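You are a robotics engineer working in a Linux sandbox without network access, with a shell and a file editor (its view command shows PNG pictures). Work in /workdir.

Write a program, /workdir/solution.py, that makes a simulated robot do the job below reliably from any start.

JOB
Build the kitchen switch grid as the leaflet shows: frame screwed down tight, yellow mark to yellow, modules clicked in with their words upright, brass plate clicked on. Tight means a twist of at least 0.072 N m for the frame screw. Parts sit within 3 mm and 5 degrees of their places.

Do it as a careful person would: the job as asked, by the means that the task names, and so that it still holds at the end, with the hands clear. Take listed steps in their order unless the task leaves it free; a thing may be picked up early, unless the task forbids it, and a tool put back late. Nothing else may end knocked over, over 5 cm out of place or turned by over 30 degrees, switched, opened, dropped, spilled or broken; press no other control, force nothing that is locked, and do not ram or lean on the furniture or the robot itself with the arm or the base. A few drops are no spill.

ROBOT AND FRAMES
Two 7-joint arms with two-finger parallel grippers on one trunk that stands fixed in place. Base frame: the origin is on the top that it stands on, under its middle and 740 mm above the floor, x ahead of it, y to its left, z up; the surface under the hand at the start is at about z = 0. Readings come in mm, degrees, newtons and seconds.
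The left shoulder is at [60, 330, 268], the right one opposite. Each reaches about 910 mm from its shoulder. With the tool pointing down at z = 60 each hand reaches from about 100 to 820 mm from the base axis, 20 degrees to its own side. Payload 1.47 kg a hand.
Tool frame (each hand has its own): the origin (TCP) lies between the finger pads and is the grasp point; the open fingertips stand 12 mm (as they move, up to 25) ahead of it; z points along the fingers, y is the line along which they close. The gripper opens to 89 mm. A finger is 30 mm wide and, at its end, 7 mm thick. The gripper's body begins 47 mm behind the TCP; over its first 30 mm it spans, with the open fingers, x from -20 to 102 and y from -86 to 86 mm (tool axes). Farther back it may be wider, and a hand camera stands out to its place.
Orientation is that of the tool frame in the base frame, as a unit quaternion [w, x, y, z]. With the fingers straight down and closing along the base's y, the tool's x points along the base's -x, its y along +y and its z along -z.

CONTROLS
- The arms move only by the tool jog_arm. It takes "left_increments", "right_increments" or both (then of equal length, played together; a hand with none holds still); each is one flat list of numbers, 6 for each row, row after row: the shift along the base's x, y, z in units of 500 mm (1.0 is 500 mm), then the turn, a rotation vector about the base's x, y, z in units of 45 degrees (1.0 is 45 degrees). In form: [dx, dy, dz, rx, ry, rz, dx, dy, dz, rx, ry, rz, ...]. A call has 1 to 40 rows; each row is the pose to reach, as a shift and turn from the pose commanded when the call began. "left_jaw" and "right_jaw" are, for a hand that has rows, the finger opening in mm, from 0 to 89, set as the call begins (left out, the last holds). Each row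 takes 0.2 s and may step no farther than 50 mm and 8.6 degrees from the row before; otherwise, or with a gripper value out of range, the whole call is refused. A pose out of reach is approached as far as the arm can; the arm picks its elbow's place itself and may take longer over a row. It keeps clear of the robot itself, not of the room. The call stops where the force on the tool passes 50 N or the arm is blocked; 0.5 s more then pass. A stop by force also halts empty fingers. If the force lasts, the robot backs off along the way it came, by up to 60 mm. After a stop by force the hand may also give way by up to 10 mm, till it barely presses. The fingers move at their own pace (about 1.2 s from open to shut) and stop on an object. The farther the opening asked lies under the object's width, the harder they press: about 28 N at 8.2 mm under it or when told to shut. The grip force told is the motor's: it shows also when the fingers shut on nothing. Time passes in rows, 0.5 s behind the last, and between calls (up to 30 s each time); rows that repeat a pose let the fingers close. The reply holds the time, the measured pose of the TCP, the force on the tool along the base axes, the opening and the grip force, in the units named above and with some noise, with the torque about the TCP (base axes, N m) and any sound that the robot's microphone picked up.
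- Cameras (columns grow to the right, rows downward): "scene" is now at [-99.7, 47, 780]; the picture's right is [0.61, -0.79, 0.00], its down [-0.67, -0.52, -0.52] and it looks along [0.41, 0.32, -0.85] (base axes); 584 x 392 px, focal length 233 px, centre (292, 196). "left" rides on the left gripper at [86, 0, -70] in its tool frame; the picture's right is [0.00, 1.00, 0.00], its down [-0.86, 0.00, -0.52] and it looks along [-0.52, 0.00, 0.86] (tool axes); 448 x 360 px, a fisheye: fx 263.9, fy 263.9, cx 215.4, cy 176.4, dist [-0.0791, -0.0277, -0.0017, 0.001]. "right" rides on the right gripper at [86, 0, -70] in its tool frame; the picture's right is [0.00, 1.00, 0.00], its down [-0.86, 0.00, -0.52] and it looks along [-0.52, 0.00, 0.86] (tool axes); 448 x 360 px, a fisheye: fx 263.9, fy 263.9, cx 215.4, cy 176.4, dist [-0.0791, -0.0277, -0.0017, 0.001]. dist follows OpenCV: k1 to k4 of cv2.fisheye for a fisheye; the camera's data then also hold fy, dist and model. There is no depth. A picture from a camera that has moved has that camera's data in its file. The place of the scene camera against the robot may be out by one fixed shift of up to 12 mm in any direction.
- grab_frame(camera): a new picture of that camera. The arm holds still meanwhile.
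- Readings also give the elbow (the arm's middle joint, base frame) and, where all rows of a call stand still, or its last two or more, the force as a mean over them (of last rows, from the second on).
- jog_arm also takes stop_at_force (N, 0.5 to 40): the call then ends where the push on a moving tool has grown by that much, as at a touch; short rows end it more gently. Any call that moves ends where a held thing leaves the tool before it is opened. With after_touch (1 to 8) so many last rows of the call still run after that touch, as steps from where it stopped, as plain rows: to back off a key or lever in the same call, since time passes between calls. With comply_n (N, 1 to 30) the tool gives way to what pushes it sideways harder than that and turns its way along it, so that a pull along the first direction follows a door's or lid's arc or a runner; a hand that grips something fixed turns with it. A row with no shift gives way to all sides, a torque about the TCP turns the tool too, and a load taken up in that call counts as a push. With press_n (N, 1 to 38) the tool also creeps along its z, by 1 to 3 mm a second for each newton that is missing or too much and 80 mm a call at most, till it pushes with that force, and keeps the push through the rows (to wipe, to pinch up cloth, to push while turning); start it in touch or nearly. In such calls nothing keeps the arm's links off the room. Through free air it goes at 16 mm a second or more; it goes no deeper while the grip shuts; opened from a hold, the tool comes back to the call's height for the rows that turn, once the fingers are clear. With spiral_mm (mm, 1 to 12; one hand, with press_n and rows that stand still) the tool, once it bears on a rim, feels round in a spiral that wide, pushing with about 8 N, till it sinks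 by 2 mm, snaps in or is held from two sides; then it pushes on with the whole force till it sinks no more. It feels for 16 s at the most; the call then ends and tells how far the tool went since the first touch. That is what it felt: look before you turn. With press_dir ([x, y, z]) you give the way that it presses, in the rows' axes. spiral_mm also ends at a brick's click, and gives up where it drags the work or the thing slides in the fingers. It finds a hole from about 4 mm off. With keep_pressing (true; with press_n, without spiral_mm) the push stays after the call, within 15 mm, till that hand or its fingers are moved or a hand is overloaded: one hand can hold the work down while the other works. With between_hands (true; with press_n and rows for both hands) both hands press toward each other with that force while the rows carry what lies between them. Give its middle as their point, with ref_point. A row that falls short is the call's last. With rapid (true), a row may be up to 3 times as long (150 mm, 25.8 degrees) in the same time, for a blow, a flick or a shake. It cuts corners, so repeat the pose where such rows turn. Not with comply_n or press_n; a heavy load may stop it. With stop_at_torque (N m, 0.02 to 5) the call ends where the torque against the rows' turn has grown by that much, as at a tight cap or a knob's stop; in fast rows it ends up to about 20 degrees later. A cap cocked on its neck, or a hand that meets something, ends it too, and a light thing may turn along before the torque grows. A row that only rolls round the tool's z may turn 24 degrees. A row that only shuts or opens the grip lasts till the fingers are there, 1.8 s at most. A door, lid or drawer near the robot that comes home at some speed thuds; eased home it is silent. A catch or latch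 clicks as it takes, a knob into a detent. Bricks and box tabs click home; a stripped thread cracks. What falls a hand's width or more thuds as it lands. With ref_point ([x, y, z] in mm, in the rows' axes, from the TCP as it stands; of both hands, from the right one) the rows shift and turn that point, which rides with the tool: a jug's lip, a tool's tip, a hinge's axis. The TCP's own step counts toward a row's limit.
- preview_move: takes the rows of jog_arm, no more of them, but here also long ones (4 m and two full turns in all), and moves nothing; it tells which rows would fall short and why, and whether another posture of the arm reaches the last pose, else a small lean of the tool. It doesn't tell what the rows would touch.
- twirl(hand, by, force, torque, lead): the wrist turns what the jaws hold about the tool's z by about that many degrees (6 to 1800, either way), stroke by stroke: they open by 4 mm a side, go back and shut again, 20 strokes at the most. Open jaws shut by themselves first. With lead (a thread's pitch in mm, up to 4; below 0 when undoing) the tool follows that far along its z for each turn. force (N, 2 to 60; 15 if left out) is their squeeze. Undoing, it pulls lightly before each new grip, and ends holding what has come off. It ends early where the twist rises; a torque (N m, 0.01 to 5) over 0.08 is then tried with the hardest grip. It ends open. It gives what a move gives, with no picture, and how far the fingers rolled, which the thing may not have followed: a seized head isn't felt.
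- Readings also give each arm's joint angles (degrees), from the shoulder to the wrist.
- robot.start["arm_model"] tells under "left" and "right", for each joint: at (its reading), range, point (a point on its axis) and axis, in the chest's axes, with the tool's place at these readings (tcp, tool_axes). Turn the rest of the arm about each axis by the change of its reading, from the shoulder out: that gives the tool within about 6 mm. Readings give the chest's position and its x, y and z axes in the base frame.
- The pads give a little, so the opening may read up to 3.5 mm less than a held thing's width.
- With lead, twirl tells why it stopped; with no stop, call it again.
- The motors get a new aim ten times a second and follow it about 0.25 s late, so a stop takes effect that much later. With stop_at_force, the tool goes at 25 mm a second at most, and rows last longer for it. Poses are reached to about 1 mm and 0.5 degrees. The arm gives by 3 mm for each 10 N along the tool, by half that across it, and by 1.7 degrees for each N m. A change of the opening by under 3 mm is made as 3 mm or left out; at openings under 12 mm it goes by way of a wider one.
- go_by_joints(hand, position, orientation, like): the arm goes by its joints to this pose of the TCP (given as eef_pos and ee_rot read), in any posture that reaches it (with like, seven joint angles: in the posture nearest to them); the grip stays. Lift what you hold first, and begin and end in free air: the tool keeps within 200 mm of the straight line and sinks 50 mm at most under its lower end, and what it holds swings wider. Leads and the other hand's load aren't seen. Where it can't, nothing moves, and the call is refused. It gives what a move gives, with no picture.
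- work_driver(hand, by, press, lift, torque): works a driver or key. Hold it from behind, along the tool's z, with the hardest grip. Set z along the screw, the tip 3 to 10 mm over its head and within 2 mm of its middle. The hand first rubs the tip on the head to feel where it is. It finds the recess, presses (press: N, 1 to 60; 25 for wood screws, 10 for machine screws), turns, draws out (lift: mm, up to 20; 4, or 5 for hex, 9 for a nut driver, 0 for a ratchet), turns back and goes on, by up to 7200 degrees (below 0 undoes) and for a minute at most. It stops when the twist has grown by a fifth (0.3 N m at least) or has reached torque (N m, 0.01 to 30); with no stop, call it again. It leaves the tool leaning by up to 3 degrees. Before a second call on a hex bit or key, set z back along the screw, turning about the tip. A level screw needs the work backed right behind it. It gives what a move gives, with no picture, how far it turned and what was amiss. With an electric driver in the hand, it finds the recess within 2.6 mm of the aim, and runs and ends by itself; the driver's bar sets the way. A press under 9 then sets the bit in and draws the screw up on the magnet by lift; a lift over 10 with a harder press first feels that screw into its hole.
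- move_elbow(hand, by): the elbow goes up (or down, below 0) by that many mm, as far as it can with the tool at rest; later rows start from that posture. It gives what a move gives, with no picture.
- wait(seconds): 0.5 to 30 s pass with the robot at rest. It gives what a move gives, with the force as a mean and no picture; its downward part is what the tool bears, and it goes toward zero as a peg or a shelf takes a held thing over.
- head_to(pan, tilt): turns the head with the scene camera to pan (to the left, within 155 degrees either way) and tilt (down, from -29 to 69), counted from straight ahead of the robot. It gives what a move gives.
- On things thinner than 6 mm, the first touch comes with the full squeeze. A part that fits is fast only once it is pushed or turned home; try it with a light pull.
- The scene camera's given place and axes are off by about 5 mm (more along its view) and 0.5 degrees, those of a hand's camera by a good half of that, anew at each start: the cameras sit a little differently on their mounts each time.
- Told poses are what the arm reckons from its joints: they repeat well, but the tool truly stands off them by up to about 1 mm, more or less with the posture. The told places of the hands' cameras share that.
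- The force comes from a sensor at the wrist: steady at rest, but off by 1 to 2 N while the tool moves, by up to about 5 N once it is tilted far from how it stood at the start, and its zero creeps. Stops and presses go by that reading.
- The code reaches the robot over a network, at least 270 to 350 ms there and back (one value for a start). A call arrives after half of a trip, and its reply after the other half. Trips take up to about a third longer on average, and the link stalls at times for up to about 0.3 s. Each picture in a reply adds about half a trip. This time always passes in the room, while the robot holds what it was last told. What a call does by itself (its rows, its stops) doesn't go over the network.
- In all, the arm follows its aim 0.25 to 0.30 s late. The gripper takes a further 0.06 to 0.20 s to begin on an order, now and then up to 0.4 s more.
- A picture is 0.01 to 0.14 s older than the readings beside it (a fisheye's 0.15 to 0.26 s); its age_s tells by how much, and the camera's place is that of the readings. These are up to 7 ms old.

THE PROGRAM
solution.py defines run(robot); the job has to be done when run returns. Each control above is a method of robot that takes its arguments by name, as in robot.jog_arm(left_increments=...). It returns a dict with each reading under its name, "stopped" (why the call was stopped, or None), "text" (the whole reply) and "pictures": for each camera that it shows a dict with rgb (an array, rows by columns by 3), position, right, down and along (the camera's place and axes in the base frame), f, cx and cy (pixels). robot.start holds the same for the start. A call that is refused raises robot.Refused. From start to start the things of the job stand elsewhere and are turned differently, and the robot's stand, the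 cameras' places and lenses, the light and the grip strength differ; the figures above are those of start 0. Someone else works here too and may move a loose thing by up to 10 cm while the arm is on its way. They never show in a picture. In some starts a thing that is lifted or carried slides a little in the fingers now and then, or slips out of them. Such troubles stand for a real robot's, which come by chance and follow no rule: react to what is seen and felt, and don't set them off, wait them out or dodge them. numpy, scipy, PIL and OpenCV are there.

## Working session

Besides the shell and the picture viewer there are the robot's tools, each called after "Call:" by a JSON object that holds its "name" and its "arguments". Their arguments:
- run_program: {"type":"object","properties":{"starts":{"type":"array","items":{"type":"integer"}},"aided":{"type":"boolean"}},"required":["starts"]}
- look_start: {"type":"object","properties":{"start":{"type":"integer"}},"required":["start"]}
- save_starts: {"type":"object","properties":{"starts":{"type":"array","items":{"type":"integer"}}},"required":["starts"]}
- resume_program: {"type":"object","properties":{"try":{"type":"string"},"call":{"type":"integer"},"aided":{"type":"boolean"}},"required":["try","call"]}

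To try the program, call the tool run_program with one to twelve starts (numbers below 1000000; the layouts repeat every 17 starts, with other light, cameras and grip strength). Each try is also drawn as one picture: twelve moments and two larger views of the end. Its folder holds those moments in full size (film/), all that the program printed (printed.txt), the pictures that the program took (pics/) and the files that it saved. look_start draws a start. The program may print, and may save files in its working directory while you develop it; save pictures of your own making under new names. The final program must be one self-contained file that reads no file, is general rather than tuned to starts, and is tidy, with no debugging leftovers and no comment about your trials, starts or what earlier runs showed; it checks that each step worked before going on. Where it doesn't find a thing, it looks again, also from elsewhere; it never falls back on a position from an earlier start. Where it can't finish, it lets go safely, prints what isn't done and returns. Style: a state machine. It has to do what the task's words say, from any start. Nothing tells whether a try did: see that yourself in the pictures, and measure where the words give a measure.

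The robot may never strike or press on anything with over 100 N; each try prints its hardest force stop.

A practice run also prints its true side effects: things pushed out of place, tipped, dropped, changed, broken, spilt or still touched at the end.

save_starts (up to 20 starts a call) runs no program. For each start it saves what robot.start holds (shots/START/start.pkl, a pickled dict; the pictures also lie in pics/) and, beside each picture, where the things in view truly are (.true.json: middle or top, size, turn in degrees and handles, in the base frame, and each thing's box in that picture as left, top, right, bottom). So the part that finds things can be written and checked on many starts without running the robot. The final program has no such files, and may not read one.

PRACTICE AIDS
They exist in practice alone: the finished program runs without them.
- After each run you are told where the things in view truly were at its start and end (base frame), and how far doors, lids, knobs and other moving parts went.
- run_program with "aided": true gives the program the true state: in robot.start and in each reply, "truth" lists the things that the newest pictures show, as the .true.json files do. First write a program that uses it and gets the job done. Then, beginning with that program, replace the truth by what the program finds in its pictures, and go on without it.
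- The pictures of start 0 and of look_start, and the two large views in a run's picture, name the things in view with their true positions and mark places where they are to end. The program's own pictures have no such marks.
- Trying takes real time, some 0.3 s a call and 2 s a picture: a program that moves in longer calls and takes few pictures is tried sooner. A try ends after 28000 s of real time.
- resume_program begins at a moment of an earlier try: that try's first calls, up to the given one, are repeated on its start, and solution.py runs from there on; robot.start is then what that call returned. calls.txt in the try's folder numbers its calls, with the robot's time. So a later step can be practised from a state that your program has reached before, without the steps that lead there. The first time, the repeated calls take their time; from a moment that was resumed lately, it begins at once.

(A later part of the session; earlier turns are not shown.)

```bash
cd /workdir; wc -l src/*.py; cat src/s00_head.py src/s10_arm.py
```

```text
   92 src/s00_head.py
  118 src/s10_arm.py
  283 src/s20_rig.py
  276 src/s30_sight.py
  195 src/s40_things.py
  283 src/s50_bench.py
  202 src/s60_hands.py
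  152 src/s70_fit.py
  178 src/s80_job.py
 1779 total
"""Builds the kitchen switch grid: frame, two screws, six modules, brass plate.

Screws, modules and the driver lie on their sides, so one hand picks each up and hands it
to the other, which takes it end-on and fits it from above.  Lengths are in mm, angles in
degrees.  The box frame has x along a row of modules and y toward the yellow mark.
"""
import copy
import itertools
import re
from dataclasses import dataclass
from enum import Enum, auto

import cv2
import numpy as np
from scipy.spatial.transform import Rotation

HANDS = ('left', 'right')
OTHER = {'left': 'right', 'right': 'left'}
X, Y, Z = np.eye(3)


class Trouble(Exception):
    """A step did not work out; the state machine decides what to do about it."""


class Askew(Trouble):
    """A thing lies so badly in the fingers that it has to be taken anew."""


class Hemmed(Trouble):
    """No grip is possible where a thing lies."""


# ---------------------------------------------------------------- poses (4 x 4 matrices)

def unit(v):
    v = np.asarray(v, float)
    return v / (np.linalg.norm(v, axis=-1, keepdims=True) + 1e-12)


def pose(position=(0, 0, 0), axes=None):
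    T = np.eye(4)
    T[:3, 3] = position
    if axes is not None:
        T[:3, :3] = axes
    return T


def shift(x=0.0, y=0.0, z=0.0):
    return pose((x, y, z))


def turn(axis, degrees):
    return pose(axes=cv2.Rodrigues(unit(axis) * np.radians(degrees))[0])


def flat(x, y, yaw, z=0.0):
    return shift(x, y, z) @ turn(Z, yaw)


def inverse(T):
    return pose(-T[:3, :3].T @ T[:3, 3], T[:3, :3].T)


def apply(T, points):
    return np.asarray(points, float) @ T[:3, :3].T + T[:3, 3]


def heading(v):
    return float(np.degrees(np.arctan2(v[1], v[0])))


def wrap(degrees, period=360.0):
    return (degrees + period / 2) % period - period / 2


def turn_between(A, B):
    """Rotation vector in degrees, about the base axes, that takes pose A to pose B."""
    return np.degrees(Rotation.from_matrix(B[:3, :3] @ A[:3, :3].T).as_rotvec())


def apart(A, B):
    return np.linalg.norm(A[:3, 3] - B[:3, 3]), np.linalg.norm(turn_between(A, B))


def down(position, yaw, tilt=0.0):
    """Tool pointing down with its camera looking along yaw; tilt leans the fingers that way."""
    return flat(*position[:2], yaw, position[2]) @ turn(Y, 180 - tilt)


def span(low, high, step):
    return np.arange(low, high + step / 2, step)


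# ---------------------------------------------------------------- the robot's own shape

def chain(link, a, b, radius, count):
    return [(link, *p, radius) for p in np.linspace(a, b, count)]


# Balls (link, x, y, z, radius) that fill the right arm standing straight up; the left mirrors it.
ARM_BALLS = np.array(
    chain(0, (0, 0, 20), (0, 0, 140), 50, 4) + chain(1, (0, 0, 185), (0, 0, 268), 50, 3)
    + chain(2, (0, 72, 268), (0, 80, 385), 48, 4) + chain(2, (0, 40, 385), (0, 0, 385), 46, 2)
    + chain(2, (0, 0, 425), (0, 0, 465), 46, 2) + chain(3, (5, 0, 505), (52, 0, 561), 46, 3)
    + chain(4, (52, -68, 561), (-25, -72, 695), 46, 4) + chain(4, (-25, -35, 695), (-25, 0, 700), 43, 2)
    + chain(5, (-25, 0, 745), (-25, 0, 785), 42, 2) + chain(5, (-25, -35, 825), (-25, -62, 903), 36, 3)
    + chain(6, (-25, -5, 903), (-60, 10, 903), 42, 2) + chain(6, (-101, 0, 890), (-101, 0, 980), 42, 4))
CAMERA = pose((86.3, 0, -69.9), np.transpose([(0, 1, 0), (-0.8557, 0, -0.5175), (-0.5175, 0, 0.8557)]))


def camera_pose(picture):
    axes = np.transpose([picture[axis] for axis in ('right', 'down', 'along')])
    return pose(picture['position'], Rotation.from_matrix(axes).as_matrix())


def finger_reach(opening):
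    """How far the fingertips stand ahead of the TCP."""
    return float(np.interp(opening, (0, 20, 34, 45, 60, 75, 89), (23.6, 24.4, 24, 22.8, 20.2, 16.5, 11.4)))


def hand_balls(opening):
    """Balls (x, y, z, radius) in the tool frame that fill the gripper and its camera."""
    tip, half = finger_reach(opening), opening / 2
    balls = [(0, y, z, r) for y, z, r in ((0, -135, 42), (-18, -112, 38), (18, -112, 38), (0, -75, 26),
                                          (-32, -78, 26), (32, -78, 26))]
    balls += [(86, 0, -70, 21), (70, 0, -100, 14), (50, 0, -125, 14)]
    for side in (-1, 1):
        balls += [(x, side * (half + 3.5), tip - 3.5, 3.5) for x in (-11.5, -6, 0, 6, 11.5)]
        balls += [(x, side * (half + 5.5), tip - z, 5.5) for x in (-9.5, 0, 9.5) for z in (14, 25, 36)]
        balls += [(x, side * (half + out), tip - z, 12) for x in (-6, 6)
                  for out, z in ((14, 50), (28, 60), (26 - half / 4, 80))]
    return np.array(balls, float)


POST_BALLS = np.array([(0, 0, 20, 52), (0, 0, 60, 40), (45, 0, 95, 28), (10, 0, 100, 32)]
                      + [(*p, 24) for p in np.linspace((0, 0, 130), (-150, 0, 760), 20)], float)


class Arm:
    """Kinematics of one arm, for many postures at once."""

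    def __init__(self, model, chest):
        self.limits = np.array(model['range'], float)
        self.points = np.array(model['point']) + chest
        self.axes = unit(model['axis'])
        self.tool = pose(np.array(model['tcp']) + chest,
                         Rotation.from_matrix(np.transpose(model['tool_axes'])).as_matrix())
        upright = self.links(-np.array([model['at']], float))[0]
        self.points = np.array([apply(T, p) for T, p in zip(upright, self.points)])
        self.axes = np.array([T[:3, :3] @ a for T, a in zip(upright, self.axes)])
        self.tool = upright[7] @ self.tool
        self.foot = self.points[0] * (1, 1, 0)
        self.sense = np.sign(self.axes.sum(1))

    def links(self, q):
        """Motion of the foot and the seven links away from the upright posture."""
        a = np.radians(q)[..., None, None]
        K = np.cross(np.eye(3), self.axes[:, None, :])
        R = np.eye(3) + np.sin(a) * K + (1 - np.cos(a)) * (K @ K)
        T = np.tile(np.eye(4), (len(q), 8, 1, 1))
        T[:, 1:, :3, :3] = R
        T[:, 1:, :3, 3] = self.points - np.einsum('njab,jb->nja', R, self.points)
        for j in range(2, 8):
            T[:, j] = T[:, j - 1] @ T[:, j]
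        return T

    def tcp(self, q):
        return self.links(np.array([q], float))[0, 7] @ self.tool

    def solve(self, goals, start=None, swing=0.0):
        """Joint angles for the tool poses, and which of them are reached within the limits."""
        goals = np.asarray(goals)
        if start is None:
            out = goals[:, :3, 3] - 200 * goals[:, :3, 2] - self.foot
            q = np.tile([0, -15, swing, 130, 0, 65, 0.0], (len(goals), 1))
            q[:, 0] = np.degrees(np.arctan2(out[:, 1], out[:, 0])) * self.sense[0] - 0.8 * swing
            now = self.links(q)[:, 7] @ self.tool
            x = np.einsum('nab,na->nb', now[:, :3, :3], goals[:, :3, 0])
            q[:, 6] = np.degrees(np.arctan2(x[:, 1], x[:, 0])) * self.sense[6]
        else:
            q = np.array(np.broadcast_to(start, (len(goals), 7)), float)
        for _ in range(22):
            T = self.links(q)
            now = T[:, 7] @ self.tool
            axes = np.einsum('njab,jb->nja', T[:, :7, :3, :3], self.axes)
            points = np.einsum('njab,jb->nja', T[:, :7, :3, :3], self.points) + T[:, :7, :3, 3]
            twist = Rotation.from_matrix(goals[:, :3, :3] @ now[:, :3, :3].transpose(0, 2, 1)).as_rotvec()
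            error = np.c_[goals[:, :3, 3] - now[:, :3, 3], 200 * twist]
            J = np.concatenate([np.cross(axes, now[:, None, :3, 3] - points), 200 * axes], 2)
            J[:, 2] = 0
            step = J @ np.linalg.solve(J.transpose(0, 2, 1) @ J + 60 * np.eye(6), error[..., None])
            step = np.degrees(step[..., 0])
            q += step / np.maximum(1, np.abs(step).max(1, keepdims=True) / 25)
            q[:, 1::2] = np.clip(q[:, 1::2], self.limits[1::2, 0] + (3, 28, 3), self.limits[1::2, 1] - 3)
        if start is None:
            q[:, ::2] = wrap(q[:, ::2])
        return q, (np.linalg.norm(error, axis=1) < 0.7) & (np.abs(q[:, ::2]) < 168).all(1)

    def balls(self, q, opening, load=None):
        """Centres, radii and link numbers of the balls of arm, gripper (7) and load (8)."""
        T = self.links(np.atleast_2d(q))
        hand = hand_balls(opening)
        link = np.r_[ARM_BALLS[:, 0], [7] * len(hand)]
        if load is not None:
            hand, link = np.r_[hand, load], np.r_[link, [8] * len(load)]
        centres = np.r_[ARM_BALLS[:, 1:4] * (1, self.sense[0], 1) + self.foot, apply(self.tool, hand[:, :3])]
        T = T[:, np.minimum(link, 7).astype(int)]
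        centres = np.einsum('nkab,kb->nka', T[..., :3, :3], centres) + T[..., :3, 3]
        return centres, np.r_[ARM_BALLS[:, 4], hand[:, 3]], link
```

```bash
cd /workdir; cat src/s20_rig.py
```

```text
# ---------------------------------------------------------------- moving the arms

SELF_GAP = 10.0    # between parts of the robot
ROOM_GAP = 22.0    # between a travelling arm and the things on the table

# Postures for the arm that is not needed; the last ones turn its shoulder housing away.
PARKS = np.array([(a, -25, 0, 130, 0, 75, 0) for a in (-30, -10, -50, 10, 30)]
                 + [(s, 0, a - s, 108, 0, 72, 0) for s in (-110, -155, 125) for a in (-25, 0, -45)
                    if abs(a - s) < 165], float)


class Room:
    """The things to keep clear of, as boxes: name -> list of (pose of the middle, half size)."""

    def __init__(self):
        self.boxes = {}

    def put(self, name, T, boxes):
        self.boxes[name] = [(T @ pose(np.add(low, high) / 2), np.subtract(high, low) / 2) for low, high in boxes]

    def drop(self, name):
        self.boxes.pop(name, None)

    def distance(self, points, skip=()):
        nearest = np.full(points.shape[:-1], 999.0)
        for name, boxes in self.boxes.items():
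            for T, half in () if name in skip else boxes:
                out = np.abs((points - T[:3, 3]) @ T[:3, :3]) - half
                d = np.linalg.norm(np.maximum(out, 0), axis=-1) + np.minimum(out.max(-1), 0)
                nearest = np.minimum(nearest, d)
        return nearest


def ball_gap(centres, radii, others, other_radii):
    """Least gap between the balls of each posture and some fixed balls."""
    d2 = (centres ** 2).sum(-1)[..., None] + (others ** 2).sum(-1)[..., None, :] \
        - 2 * centres @ np.swapaxes(others, -1, -2)
    return (np.sqrt(np.maximum(d2, 0)) - radii[:, None] - other_radii).min((-1, -2))


class Rig:
    """The robot's controls, with poses as matrices and paths that keep clear of the room."""

    def __init__(self, robot):
        self.robot, self.now, self.room = robot, robot.start, Room()
        chest = np.array(self.now['chest position'])
        self.arms = {h: Arm(self.now['arm_model'][h], chest) for h in HANDS}
        self.aim = {h: self.tool(h) for h in HANDS}
        self.load = dict.fromkeys(HANDS)
        # A hand camera's told pose is off by a shift in the base frame and by a small pose on its mount.
        self.camera_shift = {h: (camera_pose(self.now['pictures'][h]) @ inverse(CAMERA) - self.tool(h))[:3, 3]
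                             for h in HANDS}
        self.mounts = {camera: np.eye(4) for camera in (*HANDS, 'scene')}

    def call(self, control, **arguments):
        try:
            reply = getattr(self.robot, control)(**arguments)
        except self.robot.Refused as refusal:
            raise Trouble(f'{control} was refused: {refusal}') from None
        if 'left_eef_pos' in reply:
            self.now = reply
        return reply

    def tool(self, hand):
        w, x, y, z = self.now[hand + '_ee_rot']
        return pose(self.now[hand + '_eef_pos'], Rotation.from_quat([x, y, z, w]).as_matrix())

    def joints(self, hand):
        return np.array(self.now[hand + '_joint angles'], float)

    def width(self, hand):
        return self.now[hand + '_grip_width']

    def balls(self, hand, q=None, opening=None):
        return self.arms[hand].balls(self.joints(hand) if q is None else q,
                                     self.width(hand) if opening is None else opening, self.load[hand])

    # -- clearances

    def room_gap(self, hand, q, opening=None, skip=()):
        centres, radii, link = self.balls(hand, q, opening)
        centres, radii = centres[:, link > 2], radii[link > 2]
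        over_table = centres[..., 2] + 6 * (radii < 6)    # the fingertips may go down to the table
        return (np.minimum(self.room.distance(centres, skip), over_table) - radii).min(1)

    def body_gap(self, hand, q, opening=None):
        """Gap to the post, to the other arm's foot and to the arm's own lower links."""
        centres, radii, link = self.balls(hand, q, opening)
        fixed = np.r_[POST_BALLS, ARM_BALLS[ARM_BALLS[:, 0] < 2, 1:] + np.r_[self.arms[OTHER[hand]].foot, 0]]
        return np.minimum(ball_gap(centres[:, link > 2], radii[link > 2], fixed[:, :3], fixed[:, 3]),
                          ball_gap(centres[:, link > 5], radii[link > 5], centres[:, link < 3], radii[link < 3]))

    def arm_gap(self, hand, q, other_q=None, opening=None):
        centres, radii, link = self.balls(hand, q, opening)
        others, other_radii, _ = self.balls(OTHER[hand], other_q)
        return ball_gap(centres[:, link > 1], radii[link > 1], others[0], other_radii)

    def postures(self, hand, goals, opening=None, skip=(), gap=4.0, loaded=True):
        """For each run of tool poses (goals[i][j]): joint angles, and their worth (below 0: unfit)."""
        goals = np.asarray(goals)
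        arm, load = self.arms[hand], self.load[hand]
        self.load[hand] = load if loaded else None
        best, worth = np.zeros((*goals.shape[:2], 7)), np.full(len(goals), -999.0)
        for swing in (0, 30, -30):
            todo = np.flatnonzero(worth < 8)
            if not len(todo):
                break
            q, run, value = None, [], np.full(len(todo), 25.0)
            for j in range(goals.shape[1]):
                q, reached = arm.solve(goals[todo, j], q, swing)
                value = np.min([value, np.where(reached, 164 - np.abs(q[:, 6]), -99),
                                self.body_gap(hand, q, opening) - SELF_GAP,
                                4 * (self.room_gap(hand, q, opening, skip) - gap)], 0)
                run.append(q)
            better = value > worth[todo] + (3 if swing else 0) * (worth[todo] > 0)
            best[todo[better]], worth[todo[better]] = np.stack(run, 1)[better], value[better]
        self.load[hand] = load
        return best, worth

    # -- long moves, by the joints

    def leg_is_clear(self, hand, a, b, room_gap):
        q = np.linspace(a, b, 3 + int(np.abs(b - a).max() / 5))
        tcp = (self.arms[hand].links(q)[:, 7] @ self.arms[hand].tool)[:, :3, 3]
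        if (np.linalg.norm(tcp - np.linspace(tcp[0], tcp[-1], len(q)), axis=1).max() > 160
                or tcp[:, 2].min() < min(tcp[0, 2], tcp[-1, 2]) - 35):
            return False
        from_ends = np.linalg.norm(tcp[:, None] - tcp[[0, -1]], axis=2)
        for gap, wanted in ((self.room_gap, room_gap), (self.body_gap, SELF_GAP + 6), (self.arm_gap, SELF_GAP + 12)):
            g = gap(hand, q)
            if (g < np.minimum(wanted, (g[[0, -1]] - 1.5 + 0.04 * from_ends).min(1))).any():
                return False
        return True

    def route(self, hand, goal):
        """The cheapest chain of clear joint moves to a posture, or None."""
        arm, here = self.arms[hand], self.joints(hand)
        if self.leg_is_clear(hand, here, goal, ROOM_GAP):
            return [goal]
        nodes = [here, goal]
        for q in (here, goal):
            T = arm.tcp(q)
            moves = [shift(z=70), shift(z=160), pose(-70 * T[:3, 2])]
            moves += [pose(70 * np.array([np.cos(a), np.sin(a), 0.7])) for a in np.radians(range(0, 360, 60))]
            lifted, reached = arm.solve([m @ T for m in moves], q)
            nodes += list(lifted[reached])
        for azimuth in range(-40, 101, 28):
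            for lean, bend in ((-25, 125), (5, 95)):
                nodes.append(np.array([azimuth, lean, 0, bend, 0, 180 - lean - bend, (here[6] + goal[6]) / 2]))
        nodes = np.array(nodes)
        free = np.min([self.room_gap(hand, nodes), self.body_gap(hand, nodes), self.arm_gap(hand, nodes)], 0)
        nodes = nodes[(free > SELF_GAP + 8) | (np.arange(len(nodes)) < 2)]
        cost = np.abs(nodes[:, None] - nodes) @ [1, 1, 0.5, 1, 0.3, 0.3, 0.2] + 40
        frontier, done = [(cost[0, j] + cost[j, 1], cost[0, j], [0, j]) for j in range(2, len(nodes))], {0}
        while frontier:
            frontier.sort(key=lambda entry: -entry[0])
            _, spent, path = frontier.pop()
            i = path[-1]
            if i in done or not self.leg_is_clear(hand, nodes[path[-2]], nodes[i], ROOM_GAP):
                continue
            if i == 1:
                return list(nodes[path[1:]])
            done.add(i)
            frontier += [(spent + cost[i, j] + cost[j, 1] * (j != 1), spent + cost[i, j], path + [j])
                         for j in range(len(nodes)) if j not in done]
        return None

    def follow(self, hand, route):
        for q in route:
            T = self.arms[hand].tcp(q)
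            x, y, z, w = Rotation.from_matrix(T[:3, :3]).as_quat().tolist()
            reply = self.call('go_by_joints', hand=hand, position=T[:3, 3].tolist(), orientation=[w, x, y, z],
                              like=q.tolist())
            self.aim[hand] = self.tool(hand)
            if reply['stopped']:
                raise Trouble(f'the {hand} arm was stopped on its way: {reply["stopped"]}')

    def park(self, hand, busy, opening=None):
        """Move this arm to where it leaves most room for the postures 'busy' of the other."""
        parks = PARKS.copy()
        parks[:, 6] = np.clip(self.joints(hand)[6], -130, 130)
        parks = parks[self.room_gap(hand, parks) > ROOM_GAP]
        gaps = np.array([self.arm_gap(OTHER[hand], busy, q, opening).min() for q in parks])
        enough = min(70, gaps.max(initial=0) - 4)
        for i in np.argsort(-np.minimum(gaps, enough), kind='stable')[:5]:
            if np.abs(parks[i] - self.joints(hand)).max() < 12:
                return
            route = self.route(hand, parks[i])
            if route:
                return self.follow(hand, route)

    def travel(self, hand, run, opening=None, together=False):
        """Go to the first of some postures; unless they work together, the other arm makes room for all."""
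        run = np.atleast_2d(run)
        if not together and self.arm_gap(hand, run, opening=opening).min() < 45:
            self.park(OTHER[hand], run, opening)
            if self.arm_gap(hand, run, opening=opening).min() < SELF_GAP:
                raise Trouble(f'the other arm cannot make room for the {hand} one')
        route = self.route(hand, run[0])
        if not route and not together:
            self.park(OTHER[hand], np.r_[run, np.linspace(self.joints(hand), run[0], 8)], opening)
            route = self.route(hand, run[0])
        if not route:
            raise Trouble(f'no clear way for the {hand} arm')
        self.follow(hand, route)

    def reach(self, hand, runs, opening=None, skip=(), gap=4.0, together=False):
        """Travel to the start of the first of several runs of tool poses that the arm can do."""
        q, worth = self.postures(hand, runs, opening, skip, gap)
        if together:
            worth = np.minimum(worth, self.arm_gap(hand, q[:, 0], opening=opening) - 2 * SELF_GAP)
        trouble = Trouble(f'out of reach of the {hand} arm')
        for i in np.argsort(-np.minimum(worth, 8), kind='stable')[:4]:
            if worth[i] > 0:
                try:
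                    self.travel(hand, q[i], opening, together)
                    return i
                except Trouble as refusal:
                    trouble = refusal
        raise trouble

    # -- short moves, in a straight line

    def jog(self, hand, goal=None, step=30.0, hold=0, jaw=None, **options):
        start = self.aim[hand]
        goal = start if goal is None else goal
        way, rotation = goal[:3, 3] - start[:3, 3], turn_between(start, goal)
        count = int(np.clip(np.ceil(max(np.linalg.norm(way) / step, np.linalg.norm(rotation) / 7)), 1, 40 - hold))
        rows = np.outer(np.minimum(np.arange(1, count + hold + 1) / count, 1), np.r_[way / 500, rotation / 45])
        options[hand + '_increments'] = rows.ravel().tolist()
        if jaw is not None:
            options[hand + '_jaw'] = float(jaw)
        reply = self.call('jog_arm', **options)
        missed = reply['stopped'] or 'press_n' in options or apart(goal, self.tool(hand))[0] > 1.5
        self.aim[hand] = self.tool(hand) if missed else goal
        return reply

    def move(self, hand, goal, step=30.0, jaw=None):
        """A straight move through free air that has to arrive."""
        for _ in range(3):
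            reply = self.jog(hand, goal, step, 1, jaw)
            off, angle = apart(goal, self.tool(hand))
            if reply['stopped']:
                raise Trouble(f'the {hand} hand was stopped: {reply["stopped"]}')
            if off < 1.5 and angle < 1.2:
                return
            self.aim[hand] = self.tool(hand)
        if off > 4 or angle > 3:
            raise Trouble(f'the {hand} hand falls short by {off:.0f} mm')

    def touch(self, hand, goal, force=3.0, step=2.0):
        """Feel along a straight line; tells whether the hand met something."""
        return bool(self.jog(hand, goal, step, stop_at_force=force)['stopped'])

    def jaws(self, hand, opening):
        self.jog(hand, hold=2, jaw=opening)
        return self.width(hand)

    def press(self, hand, force, rows, give=2.0):
        """Push along the fingers without side load; tells whether something clicked."""
        reply = self.jog(hand, hold=rows, press_n=force, comply_n=give)
        return bool(re.search('snap|click', reply['text']))

    def rub(self, hand, radius, force):
        """Go once round a level circle while pressing."""
        angles = np.radians(span(0, 360, 30))
        rows = np.zeros((len(angles) + 2, 6))
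        rows[:-2, :2] = radius / 500 * np.c_[np.cos(angles), np.sin(angles)]
        self.call('jog_arm', **{hand + '_increments': rows.ravel().tolist()}, press_n=force)
        self.aim[hand] = self.tool(hand)

    def ease(self, hand):
        """Take the load off a hand that presses, without moving what it holds."""
        for _ in range(3):
            if np.linalg.norm(self.now[hand + '_force']) < 5:
                return
            self.press(hand, 1, 3, give=1)

    def over(self, hand, goal):
        """How far the tool stands above a pose."""
        return self.tool(hand)[2, 3] - goal[2, 3]
```

```bash
cd /workdir; cat src/s30_sight.py src/s40_things.py
```

```text
# ---------------------------------------------------------------- pictures and edge models

EDGE = 0.035       # step in log brightness per pixel that counts as half an edge


def sample(image, uv):
    spots = np.asarray(uv, np.float32).reshape(-1, 1, 2)
    values = [cv2.remap(image, spots[i:i + 30000], None, cv2.INTER_LINEAR, borderMode=cv2.BORDER_REPLICATE)
              for i in range(0, len(spots), 30000)]
    return np.concatenate(values or [np.zeros((0, image.shape[2]))]).reshape(*uv.shape[:-1], image.shape[2])


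def blur(image, sigma):
    return cv2.GaussianBlur(image, (0, 0), sigma)


def edge_field(tone, step=EDGE):
    """Per pixel: how surely an edge runs there, times the cosine and sine of twice its direction."""
    gx, gy = cv2.Sobel(tone, -1, 1, 0, scale=1 / 8), cv2.Sobel(tone, -1, 0, 1, scale=1 / 8)
    xx, yy, xy = (gx * gx).mean(2), (gy * gy).mean(2), (gx * gy).mean(2)
    return np.dstack([yy - xx, -2 * xy]) / (xx + yy + step ** 2)[..., None]


def doubled(directions):
    u, v = np.moveaxis(unit(directions), -1, 0)
    return np.stack([u * u - v * v, 2 * u * v], -1)


def through_box(points, eye, low, high):
    """Where the lines from the points (0) to the eye (1) enter and leave a box."""
    way = eye - points + 1e-9
    a, b = (low - points) / way, (high - points) / way
    return np.maximum(np.minimum(a, b).max(-1), 0), np.minimum(np.maximum(a, b).min(-1), 1)


class View:
    """One picture with its lens, its camera's pose and the parts of the robot that hide things in it."""

    def __init__(self, rig, camera, picture):
        self.camera, self.mounts, self.told = camera, rig.mounts, camera_pose(picture)
        self.tools = {hand: rig.tool(hand) for hand in HANDS}
        self.focal = np.array([picture['f'], picture.get('fy', picture['f'])])
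        self.centre, self.dist = np.array([picture['cx'], picture['cy']]), picture.get('dist')
        rgb = picture['rgb'].astype(np.float32)
        self.image = blur(rgb, 0.7) + 0.12 * np.median(rgb) + 1
        self.field = edge_field(np.log(self.image))
        self.window = np.ones((*rgb.shape[:2], 1), np.float32)
        if camera in HANDS:
            self.told = pose(-rig.camera_shift[camera]) @ self.told
            self.tools[camera] = self.told @ inverse(CAMERA)
            v, u = np.indices(rgb.shape[:2])
            self.window[(v > 312) | (np.hypot(u - 224, v - 180) > 226)] = 0
        self.window[[0, 1, -2, -1]] = self.window[:, [0, 1, -2, -1]] = 0
        balls, self.screens = [POST_BALLS], []
        for hand in HANDS:
            centres, radii, link = rig.balls(hand)
            bulky = (link < 8) & (radii > 6) & (np.linalg.norm(centres[0] - self.eye, axis=1) > radii + 22)
            balls.append(np.c_[centres[0], radii][bulky])
            half, tip = rig.width(hand) / 2, finger_reach(rig.width(hand))
            for side in (0, 180):
                self.screens.append((inverse(self.tools[hand] @ turn(Z, side)),
                                     (-16, half - 0.3, tip - 55), (16, half + 11, tip + 0.7)))
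        self.balls = np.concatenate(balls)

    def hide(self, T, boxes):
        """The same view with what lies behind these boxes left out."""
        view = copy.copy(self)
        view.screens = self.screens + [(inverse(T), low, high) for low, high in boxes]
        return view

    @property
    def pose(self):
        return self.told @ self.mounts[self.camera]

    @property
    def eye(self):
        return self.pose[:3, 3]

    def project(self, points):
        p = apply(inverse(self.pose), points)
        if self.dist is None:
            return p[..., :2] / np.maximum(p[..., 2:], 1) * self.focal + self.centre
        off = np.hypot(p[..., :1], p[..., 1:2]) + 1e-9
        angle = np.minimum(np.arctan2(off, p[..., 2:]), 1.25)
        bent = angle * np.polyval([*self.dist[::-1], 1], angle * angle)
        return p[..., :2] * bent / off * self.focal + self.centre

    def sees(self, points, room=None):
        """Which of the points are in the picture with nothing of the robot or the room before them."""
        seen = sample(self.window, self.project(points))[:, 0] > 0.99
        points, eye = points[seen], self.eye
        rays, centres = unit(points - eye), self.balls[:, :3] - eye
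        depth = rays @ centres.T
        free = ~((depth > 0) & ((centres ** 2).sum(1) - depth ** 2 < self.balls[:, 3] ** 2)
                 & (depth - self.balls[:, 3] < np.linalg.norm(points - eye, axis=1)[:, None])).any(1)
        boxes = [(inverse(T), -half, half) for parts in room.boxes.values() for T, half in parts] if room else []
        for T, low, high in self.screens + boxes:
            enter, leave = through_box(apply(T, points), apply(T, eye), low, high)
            free &= enter >= leave
        seen[seen] = free
        return seen

    def edge_points(self, points, tangents, reach):
        """The picture's edge nearest to each projected point: place, normal and strength."""
        uv = self.project(points)
        along = unit(self.project(points + 0.5 * tangents) - uv)
        normal = along[:, ::-1] * (-1, 1)
        offsets = span(-reach - 1, reach + 1, 0.25)
        profile = sample(self.image, uv[:, None, None] + offsets[:, None, None] * normal[:, None, None]
                         + np.array([[-1], [0], [1]]) * along[:, None, None]).mean(2)
        slope = np.sqrt(((profile[:, 4:] - profile[:, :-4]) ** 2).mean(2)) / profile.mean((1, 2))[:, None]
        before, at, after = slope[:, :-2], slope[:, 1:-1], slope[:, 2:]
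        merit = np.where((at >= before) & (at >= after), np.sqrt(at), 0) * np.exp(-(offsets[3:-3] / reach) ** 2)
        best = np.arange(len(uv)), merit.argmax(1)
        fine = (before - after)[best] / np.minimum((before - 2 * at + after)[best], -1e-6) / 8
        found = uv + normal * (offsets[3:-3][best[1]] + np.clip(fine, -0.2, 0.2))[:, None]
        return found, normal, at[best] * (merit[best] > 0)


def slab(x, y, z0, z1):
    return (-x, -y, z0), (x, y, z1)


def outline(x0, x1, y0, y1, z):
    corners = [(x0, y0, z), (x1, y0, z), (x1, y1, z), (x0, y1, z)]
    return list(zip(corners, corners[1:] + corners[:1]))


def box_lines(boxes):
    lines = []
    for (x0, y0, z0), (x1, y1, z1) in boxes:
        bottom, top = outline(x0, x1, y0, y1, z0), outline(x0, x1, y0, y1, z1)
        lines += bottom + top + [(a[0], b[0]) for a, b in zip(bottom, top)]
    return lines


class Shape:
    """A thing's edges in its own frame: lines, level rings (x, y, z, radius) and rods (z0, z1, radius)."""

    def __init__(self, step, lines=(), rings=(), rods=(), solids=()):
        self.step, self.rods, self.solids = step, rods, solids
        pieces = [self.stroke(a, b) for a, b in lines]
        for x, y, z, radius in rings:
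            a = np.linspace(0, 2 * np.pi, max(8, int(6.3 * radius / step)), endpoint=False)
            c, s = np.cos(a), np.sin(a)
            pieces.append(np.c_[x + radius * c, y + radius * s, z + 0 * a, -s, c, 0 * a])
        self.marks = np.concatenate(pieces)

    def stroke(self, a, b):
        way = np.subtract(b, a, dtype=float)
        count = round(np.linalg.norm(way) / self.step)
        return np.c_[a + np.outer((np.arange(count) + 0.5) / max(count, 1), way), np.tile(unit(way), (count, 1))]

    def edges(self, view, T):
        """Points and tangents, in the thing's frame, of the edges that the view shows at this pose."""
        eye = apply(inverse(T), view.eye)
        side = unit(np.cross(Z, eye))
        marks = np.concatenate([self.marks] + [self.stroke(s * r * side + z0 * Z, s * r * side + z1 * Z)
                                               for z0, z1, r in self.rods for s in (-1, 1)])
        points, way = marks[:, :3], eye - marks[:, :3]
        seen = np.linalg.norm(np.cross(unit(way), marks[:, 3:]), axis=1) > 0.35
        for low, high in self.solids:
            enter, leave = through_box(points, eye, np.add(low, 0.2), np.subtract(high, 0.2))
            seen &= enter >= leave
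        for z0, z1, radius in self.rods:
            enter, leave = through_box(points, eye, (-999, -999, z0 + 0.2), (999, 999, z1 - 0.2))
            nearest = np.clip(-(points * way)[:, :2].sum(1) / ((way[:, :2] ** 2).sum(1) + 1e-9), enter, leave)
            seen &= (enter >= leave) | (np.hypot(*(points + nearest[:, None] * way)[:, :2].T) > 0.9 * radius)
        seen[seen] = view.sees(apply(T, points[seen]))
        return points[seen], marks[seen, 3:]


def likeness(shape, views, T, offsets=((0, 0, 0),), fields=None):
    """How well the pictures show the shape's edges (1: all of them) at the pose plus each offset."""
    total, count = np.zeros(len(offsets)), 0.15 * len(shape.marks)
    for view, field in zip(views, fields or [view.field for view in views]):
        points, tangents = shape.edges(view, T)
        points, tangents = apply(T, points), tangents @ T[:3, :3].T
        wanted = doubled(view.project(points + tangents) - view.project(points))
        total += (sample(field, view.project(points + np.asarray(offsets)[:, None])) * wanted).sum((1, 2))
        count += len(points)
    return total / count


def nudge(twist):
    return pose(twist[:3], cv2.Rodrigues(np.radians(twist[3:]))[0])


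def adjust(sights, place, count, reaches):
    """Find the unknowns x, each likely within 1, for which the poses place(x) put edges on edges.

    A sight is a view and a function that gives the edges which it shows at a pose.
    """
    def misses(x):
        return np.concatenate([((view.project(apply(T, points)) - found) * normal).sum(1)
                               for T, (view, points, found, normal, _) in zip(place(x), seen)])

    x = np.zeros(count)
    for reach in reaches:
        seen = []
        for T, (view, edges) in zip(place(x), sights):
            points, tangents = edges(view, T)
            seen.append((view, points, *view.edge_points(apply(T, points), tangents @ T[:3, :3].T, reach)))
        strength = np.concatenate([entry[-1] for entry in seen])
        miss, start = misses(x), x
        slopes = np.transpose([misses(x + 0.01 * dx) - miss for dx in np.eye(count)]) / 0.01
        for scale in np.geomspace(reach, max(0.4, reach / 5), 6):
            weight = strength / (strength + EDGE) / (1 + ((miss + slopes @ (x - start)) / scale) ** 2)
            weighted = slopes.T * weight
            x = np.linalg.solve(weighted @ slopes + np.eye(count), weighted @ (slopes @ start - miss))
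    return place(x)


def fit(shape, views, T, freedom, reaches=(3, 2, 1.5)):
    """Refine a pose; the rows of freedom are its likely errors, as shifts and turns in the thing's frame."""
    return adjust([(view, shape.edges) for view in views], lambda x: [T @ nudge(x @ freedom)] * len(views),
                  len(freedom), reaches)[0]


def freedoms(*sizes, axes=np.eye(3)):
    """Likely errors along and about three axes (columns, in the thing's frame); zero sizes are left out."""
    return (np.kron(np.eye(2), axes.T) * np.array(sizes)[:, None])[np.nonzero(sizes)]


def search(shape, views, poses, radius, step, freedom, keep=4, plane=(X, Y)):
    """Try each pose at all offsets in a plane, refine the best; gives (likeness, pose)."""
    offsets = np.array(list(itertools.product(span(-radius, radius, step), repeat=2))) @ np.array(plane)
    pixels = [step * view.focal[0] / np.linalg.norm(poses[0][:3, 3] - view.eye) for view in views]
    fields = [blur(view.field, 0.2 + size / 2) for view, size in zip(views, pixels)]
    scores = np.array([likeness(shape, views, T, offsets, fields) for T in poses])
    results = []
    for i in np.argsort(-scores.max(1))[:keep]:
        T = fit(shape, views, pose(offsets[scores[i].argmax()]) @ poses[i], freedom, (1.5 + max(pixels), 2, 1.5))
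        results.append((likeness(shape, views, T)[0], T))
    return max(results, key=lambda result: result[0])


class TableMap:
    """The pictures laid onto a level plane and merged: log colour, less that of the bare table."""

    def __init__(self, views, room, T, half_x, half_y, cell):
        self.cell = cell
        xs, ys = span(-half_x, half_x, cell), span(-half_y, half_y, cell)
        self.points = apply(T, np.dstack([*np.meshgrid(xs, ys), np.zeros((len(ys), len(xs)))]))
        size, coarse = (len(xs), len(ys)), (len(xs) // 4, len(ys) // 4)
        probes = cv2.resize(self.points, coarse)
        total, self.weight = np.zeros(self.points.shape, np.float32), np.zeros(size[::-1], np.float32)
        for view in views:
            seen = view.sees(probes.reshape(-1, 3), room).reshape(coarse[::-1])
            if seen.sum() < 50:
                continue
            tone = np.log(sample(view.image, view.project(self.points)))
            small = cv2.resize(tone, coarse, interpolation=cv2.INTER_AREA)
            steep = (view.eye - probes)[..., 2] / np.linalg.norm(view.eye - probes, axis=2)
            table = np.median(small[seen & (steep >= np.median(steep[seen]))], 0)
            for tolerance in (0.25, 0.15, 0.1):
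                off = small - table
                bare = seen * np.exp(-(off ** 2).mean(2) / tolerance ** 2 - off.var(2) / 0.04 ** 2)
                bare = bare.astype(np.float32)[..., None]
                table = (blur(bare * small, 12 / cell) + 1e-3 * table) / (blur(bare, 12 / cell)[..., None] + 1e-3)
            weight = (cv2.resize(np.float32(seen), size) > 0.99) \
                * cv2.resize(steep ** 4 * (300 / (view.eye[2] - T[2, 3])) ** 2, size)
            total += weight[..., None] * (tone - cv2.resize(table, size))
            self.weight += weight
        self.colour = total / (self.weight[..., None] + 1e-4)

    def peaks(self, merit, count, apart_by):
        """The best places of a merit map, as (merit, point)."""
        merit, found = merit.copy(), []
        for _ in range(count):
            i = np.unravel_index(merit.argmax(), merit.shape)
            found.append((float(merit[i]), self.points[i]))
            merit[np.linalg.norm(self.points - self.points[i], axis=2) < apart_by] = -1
        return found


# ---------------------------------------------------------------- the things of the job

@dataclass(eq=False)
class Grip:
    tool: np.ndarray    # the tool's pose in the thing's frame
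    width: float
    opening: float
    use: str            # 'fit' the thing from this grip, 'pass' it to the other hand, or only 'shift' it
    cost: float = 0.0


@dataclass(eq=False)
class Rest:
    """A way of lying on the table."""
    pose: np.ndarray    # at yaw 0
    period: int         # of its yaw
    grips: list


@dataclass(eq=False)
class Kind:
    """A sort of thing; its z axis points up when it is fitted or used."""
    shape: Shape
    bulk: list          # boxes that hold it
    holds: list         # grips to fit it from
    rests: list         # the usual one first
    spot: float         # radius of its patch of colour
    middle: float       # z of that patch
    level: float        # height at which the patch shows best on a map
    sure: float         # likeness that proves it in a close picture


@dataclass(eq=False)
class Thing:
    name: str
    kind: Kind
    colour: tuple
    seat: tuple = None              # its place on the frame
    pose: np.ndarray = None         # where it lies or sits, if that is known
    rest: Rest = None
    last: np.ndarray = None         # the point where it was seen or held last
    home: np.ndarray = None         # where it was first picked up
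    hand: str = None
    grip: Grip = None
    in_hand: np.ndarray = None      # its pose in the tool's frame
    done: bool = False


def lying(tilt, height, roll=0):
    """Pose of a thing on its side, its z axis along x and rising by tilt."""
    return shift(z=height) @ turn(Y, 90 - tilt) @ turn(Z, roll)


def both_ways(tips, width, opening, use, cost=0.0):
    """The two grips, half a turn apart, that have the fingertips at this pose."""
    return [Grip(tips @ turn(Z, yaw) @ shift(z=-finger_reach(width)), width, opening, use, cost + yaw / 90)
            for yaw in (0, 180)]


def pinches(rest, use, width, openings, floor, leans, behind=None, across=None, yaw=0):
    """Grips from above whose fingers end 'floor' over the table and lean along yaw.

    They stay behind an edge (x, height), or close across a point (x, height).
    """
    grips = []
    for lean, (rank, opening) in itertools.product(leans, enumerate(openings)):
        c, s = np.cos(np.radians(lean)), np.sin(np.radians(lean))
        z = floor + 12 * abs(s)
        if behind:
            x, out = behind[0], -15 * c if lean >= 0 else ((behind[1] - z) * s - 15) / c
        else:
            x, out = across[0], ((across[1] - z) * s + np.clip(30 * s, -9, 9)) / c
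        tips = inverse(rest) @ flat(x, 0, yaw) @ down((out, 0, z), 0, lean)
        grips += both_ways(tips, width, opening, use, abs(lean) / (5 if lean > 0 else 3) + 8 * rank)
    return grips


def end_on(z, width, opening, yaws):
    """Grips along the thing's z axis, from above, with the fingertips at z."""
    return [grip for yaw in yaws for grip in both_ways(down((0, 0, z), yaw), width, opening, 'fit')]


def through_windows(depth, width, opening):
    """Grips with a finger in each outer window of a row, upright or rolled for a longer reach."""
    return [grip for y in (-31, 31) for roll in (0, -10, 10)
            for grip in both_ways(down((0, y, -depth), 90) @ turn(X, roll), width, opening, 'fit', abs(roll))]


def windows(half_x, half_y, z, seats=tuple(itertools.product((-31, 0, 31), (-31, 31)))):
    return [line for x, y in seats for line in outline(x - half_x, x + half_x, y - half_y, y + half_y, z)]


def mirrored(lines):
    return [(np.multiply(a, flip), np.multiply(b, flip)) for a, b in lines for flip in ((1, 1, 1), (1, -1, 1))]


LEANS = (0, 15, -15, 30, -30, 45, -45)
LEVEL = freedoms(5, 5, 0, 0, 0, 5)


def module_kind():
    """Origin under the flange, z out of the face, y to the top of its word."""
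    bulk = [slab(10.5, 18, -22, 0), slab(13, 21, 0, 2.7), slab(11.25, 16, 2.7, 12.5)]
    holds = end_on(3.5, 32, 46, (0,))
    broad, narrow, face_down = lying(6.5, 13, 180), lying(7.8, 20.8, 90), shift(z=14.5) @ turn(X, 180)
    rests = [Rest(broad, 360, pinches(broad, 'pass', 36, (52, 44), 2, LEANS[:-1], behind=(-4, 26))
                  + pinches(broad, 'shift', 38, (54, 46), 3, LEANS, across=(-3, 13), yaw=90)
                  + pinches(broad, 'shift', 42, (56, 49), 6, LEANS, across=(3, 16))),
             Rest(narrow, 360, pinches(narrow, 'pass', 21, (38, 30), 8, LEANS[:-1], behind=(-5.5, 42))
                  + pinches(narrow, 'shift', 38, (54,), 12, LEANS, across=(-3, 24), yaw=90)),
             Rest(shift(z=22), 180, holds + pinches(shift(z=22), 'shift', 26, (42,), 12, LEANS, across=(0, 24), yaw=90)),
             Rest(face_down, 180, pinches(face_down, 'pass', 36, (52,), 18, LEANS[3:], across=(0, 28))
                  + pinches(face_down, 'shift', 21, (38,), 18, LEANS, across=(0, 28), yaw=90))]
    return Kind(Shape(4, box_lines(bulk), solids=bulk), bulk + [((-8, -5, 12), (8, 14, 16))], holds, rests,
                13, -4, 22, 0.3)


def screw_kind():
    """Origin under the head."""
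    side = lying(7, 4.5)
    grips = pinches(side, 'pass', 4, (16,), 0.3, (0, -15), behind=(-3.5, 9)) \
        + pinches(side, 'shift', 8.8, (20,), 0.3, LEANS, across=(1, 4.5)) \
        + pinches(side, 'shift', 24, (36,), 0.3, LEANS, across=(-8, 3), yaw=90)
    shape = Shape(2, rings=[(0, 0, 0, 4.5), (0, 0, 4, 4.2), (0, 0, -20, 1.8)], rods=[(-20, 0, 2), (0, 4, 4.5)])
    return Kind(shape, [slab(2, 2, -20, 0), slab(4.5, 4.5, 0, 4)], end_on(-0.7, 8.8, 22, (0,)),
                [Rest(side, 360, grips)], 5, -6, 3, 0.25)


def driver_kind():
    """Origin at the tip."""
    side = lying(4.3, 3.3)
    shape = Shape(5, rings=[(0, 0, 1, 1.6), (0, 0, 100, 11), (0, 0, 124, 13.3), (0, 0, 188, 16.8), (0, 0, 203, 11)],
                  rods=[(0, 100, 2.75), (100, 124, 13.5), (124, 145, 14.4), (145, 188, 16.6), (188, 200, 16)])
    grips = pinches(side, 'pass', 32, (55, 44), 3, LEANS[:-1], behind=(146, 30))
    return Kind(shape, [slab(3, 3, 0, 100), slab(14, 14, 100, 140), slab(17, 17, 140, 204)],
                end_on(154, 33.6, 55, (0,)), [Rest(side, 360, grips)], 17, 156, 22, 0.35)


def panel_kind(lines, rings, thickness, height, holds):
    """The frame or the plate; origin in the middle of the top face.  It lies on a rest or on the table."""
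    return Kind(Shape(8, outline(-73, 73, -73, 73, 0) + lines, rings), [slab(73, 73, -thickness, 0)], holds,
                [Rest(shift(z=z), 180, holds) for z in (height, thickness)], 55, 0, 22, 0.4)


SCREW_HOLES = [(x, 0, 0, 2.5) for x in (-56, 56)]
MODULE, SCREW, DRIVER = module_kind(), screw_kind(), driver_kind()
FRAME = panel_kind(windows(10.8, 18.3, 0), SCREW_HOLES, 12, 34, through_windows(8, 40, 50))
PLATE = panel_kind(windows(12, 16.5, 0), [], 9, 31, through_windows(7, 38, 48))
BLOCK = Kind(Shape(6, box_lines([slab(40, 22, -20, 0)]), solids=[slab(40, 22, -20, 0)]),
             [slab(40, 22, -20, 0)], [], [Rest(shift(z=20), 180, [])], 22, 0, 22, 0.4)

FRAME_HEIGHT = 62.0     # of its top face, seated on the box
BOX_MARK, FRAME_MARK = (0, 92, 18), (0, 61, 0)
BOX_BULK = [((-121, -101, 0), (121, 111, 20)), slab(70, 70, 0, 59)]
BOX = Shape(8, outline(-69, 69, -69, 69, 58.6) + outline(-66, 66, -66, 66, 58.6)
            + outline(-119.6, 119.6, -99.6, 109.6, 18) + outline(-35, 35, 75, 103.3, 18.3)[1:]
            + outline(48, 62, -8, 8, 50)[::2] + outline(-48, -62, -8, 8, 50)[::2],
            [(x, 0, 50, 2) for x in (-56, 56)],
            solids=[slab(69, 69, 18, 50)] + [((x, -69, 50), (x + 3, 69, 58.6)) for x in (-69, 66)]
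            + [((-69, y, 50), (69, y + 3, 58.6)) for y in (-69, 66)])
LEAFLET_SLOPE = turn(X, 60)
LEAFLET = Shape(10, [apply(LEAFLET_SLOPE, line) for line in outline(-213, 213, 0, 305, 0)])
OPEN_FINGERS = Shape(3, mirrored([((-14.4, 44.4, -20), (-14.4, 44.4, 5)), ((-10, 44.4, 9.8), (9, 44.4, 9.8)),
                                  ((15, 52, -4), (15, 52, 7)), ((15, 47, 9.8), (15, 50.5, 9.8))]))

# Colours against the bare table, in log units: brightness, red less green, green less blue; and their spread.
GREY, BRASS = ((-0.11, -0.09, -0.18), (0.3, 0.06, 0.08)), ((0.1, 0.07, 0.35), (0.6, 0.08, 0.16))
WOOD, STEEL = ((-0.15, 0.18, 0.18), (0.2, 0.06, 0.07)), ((0.0, -0.07, -0.15), (0.7, 0.06, 0.11))
RED, ORANGE = ((-0.35, 0.75, -0.09), (0.45, 0.35, 0.16)), ((-0.1, 0.36, 0.57), (0.4, 0.12, 0.3))
BLACK, WHITE = ((-0.65, -0.06, -0.16), (0.35, 0.08, 0.1)), ((0.44, -0.07, -0.14), (0.3, 0.06, 0.08))
BEIGE = ((0.33, -0.01, 0.02), (0.2, 0.05, 0.07))


def leaflet_steps():
    """The things in the order in which the leaflet uses them."""
    return [Thing('frame', FRAME, GREY, (0, 0, 0)),
            Thing('left screw', SCREW, STEEL, (-56, 0, 0)), Thing('right screw', SCREW, STEEL, (56, 0, 0)),
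            Thing('screwdriver', DRIVER, BLACK, (0, 0, 0)),
            Thing('oven switch', MODULE, RED, (-31, 31, 0)), Thing('hob switch', MODULE, BLACK, (0, 31, 0)),
            Thing('fridge switch', MODULE, WHITE, (31, 31, 0)), Thing('neon', MODULE, ORANGE, (-31, -31, 0)),
            Thing('middle fuse', MODULE, BEIGE, (0, -31, 0)), Thing('right fuse', MODULE, BEIGE, (31, -31, 0)),
            Thing('brass plate', PLATE, BRASS, (0, 0, 9))]


def filling(boxes):
    """Balls (x, y, z, radius) that roughly fill some boxes."""
    balls = []
    for low, high in boxes:
        middle, half = np.add(low, high) / 2, np.subtract(high, low) / 2
        radius = max(half.min(), half.max() / 6)
        grid = [np.linspace(-h, h, 1 + int(np.ceil(h / radius))) for h in np.maximum(half - radius, 0)]
        balls += [(*(middle + p), radius) for p in itertools.product(*grid)]
    return np.array(balls)
```

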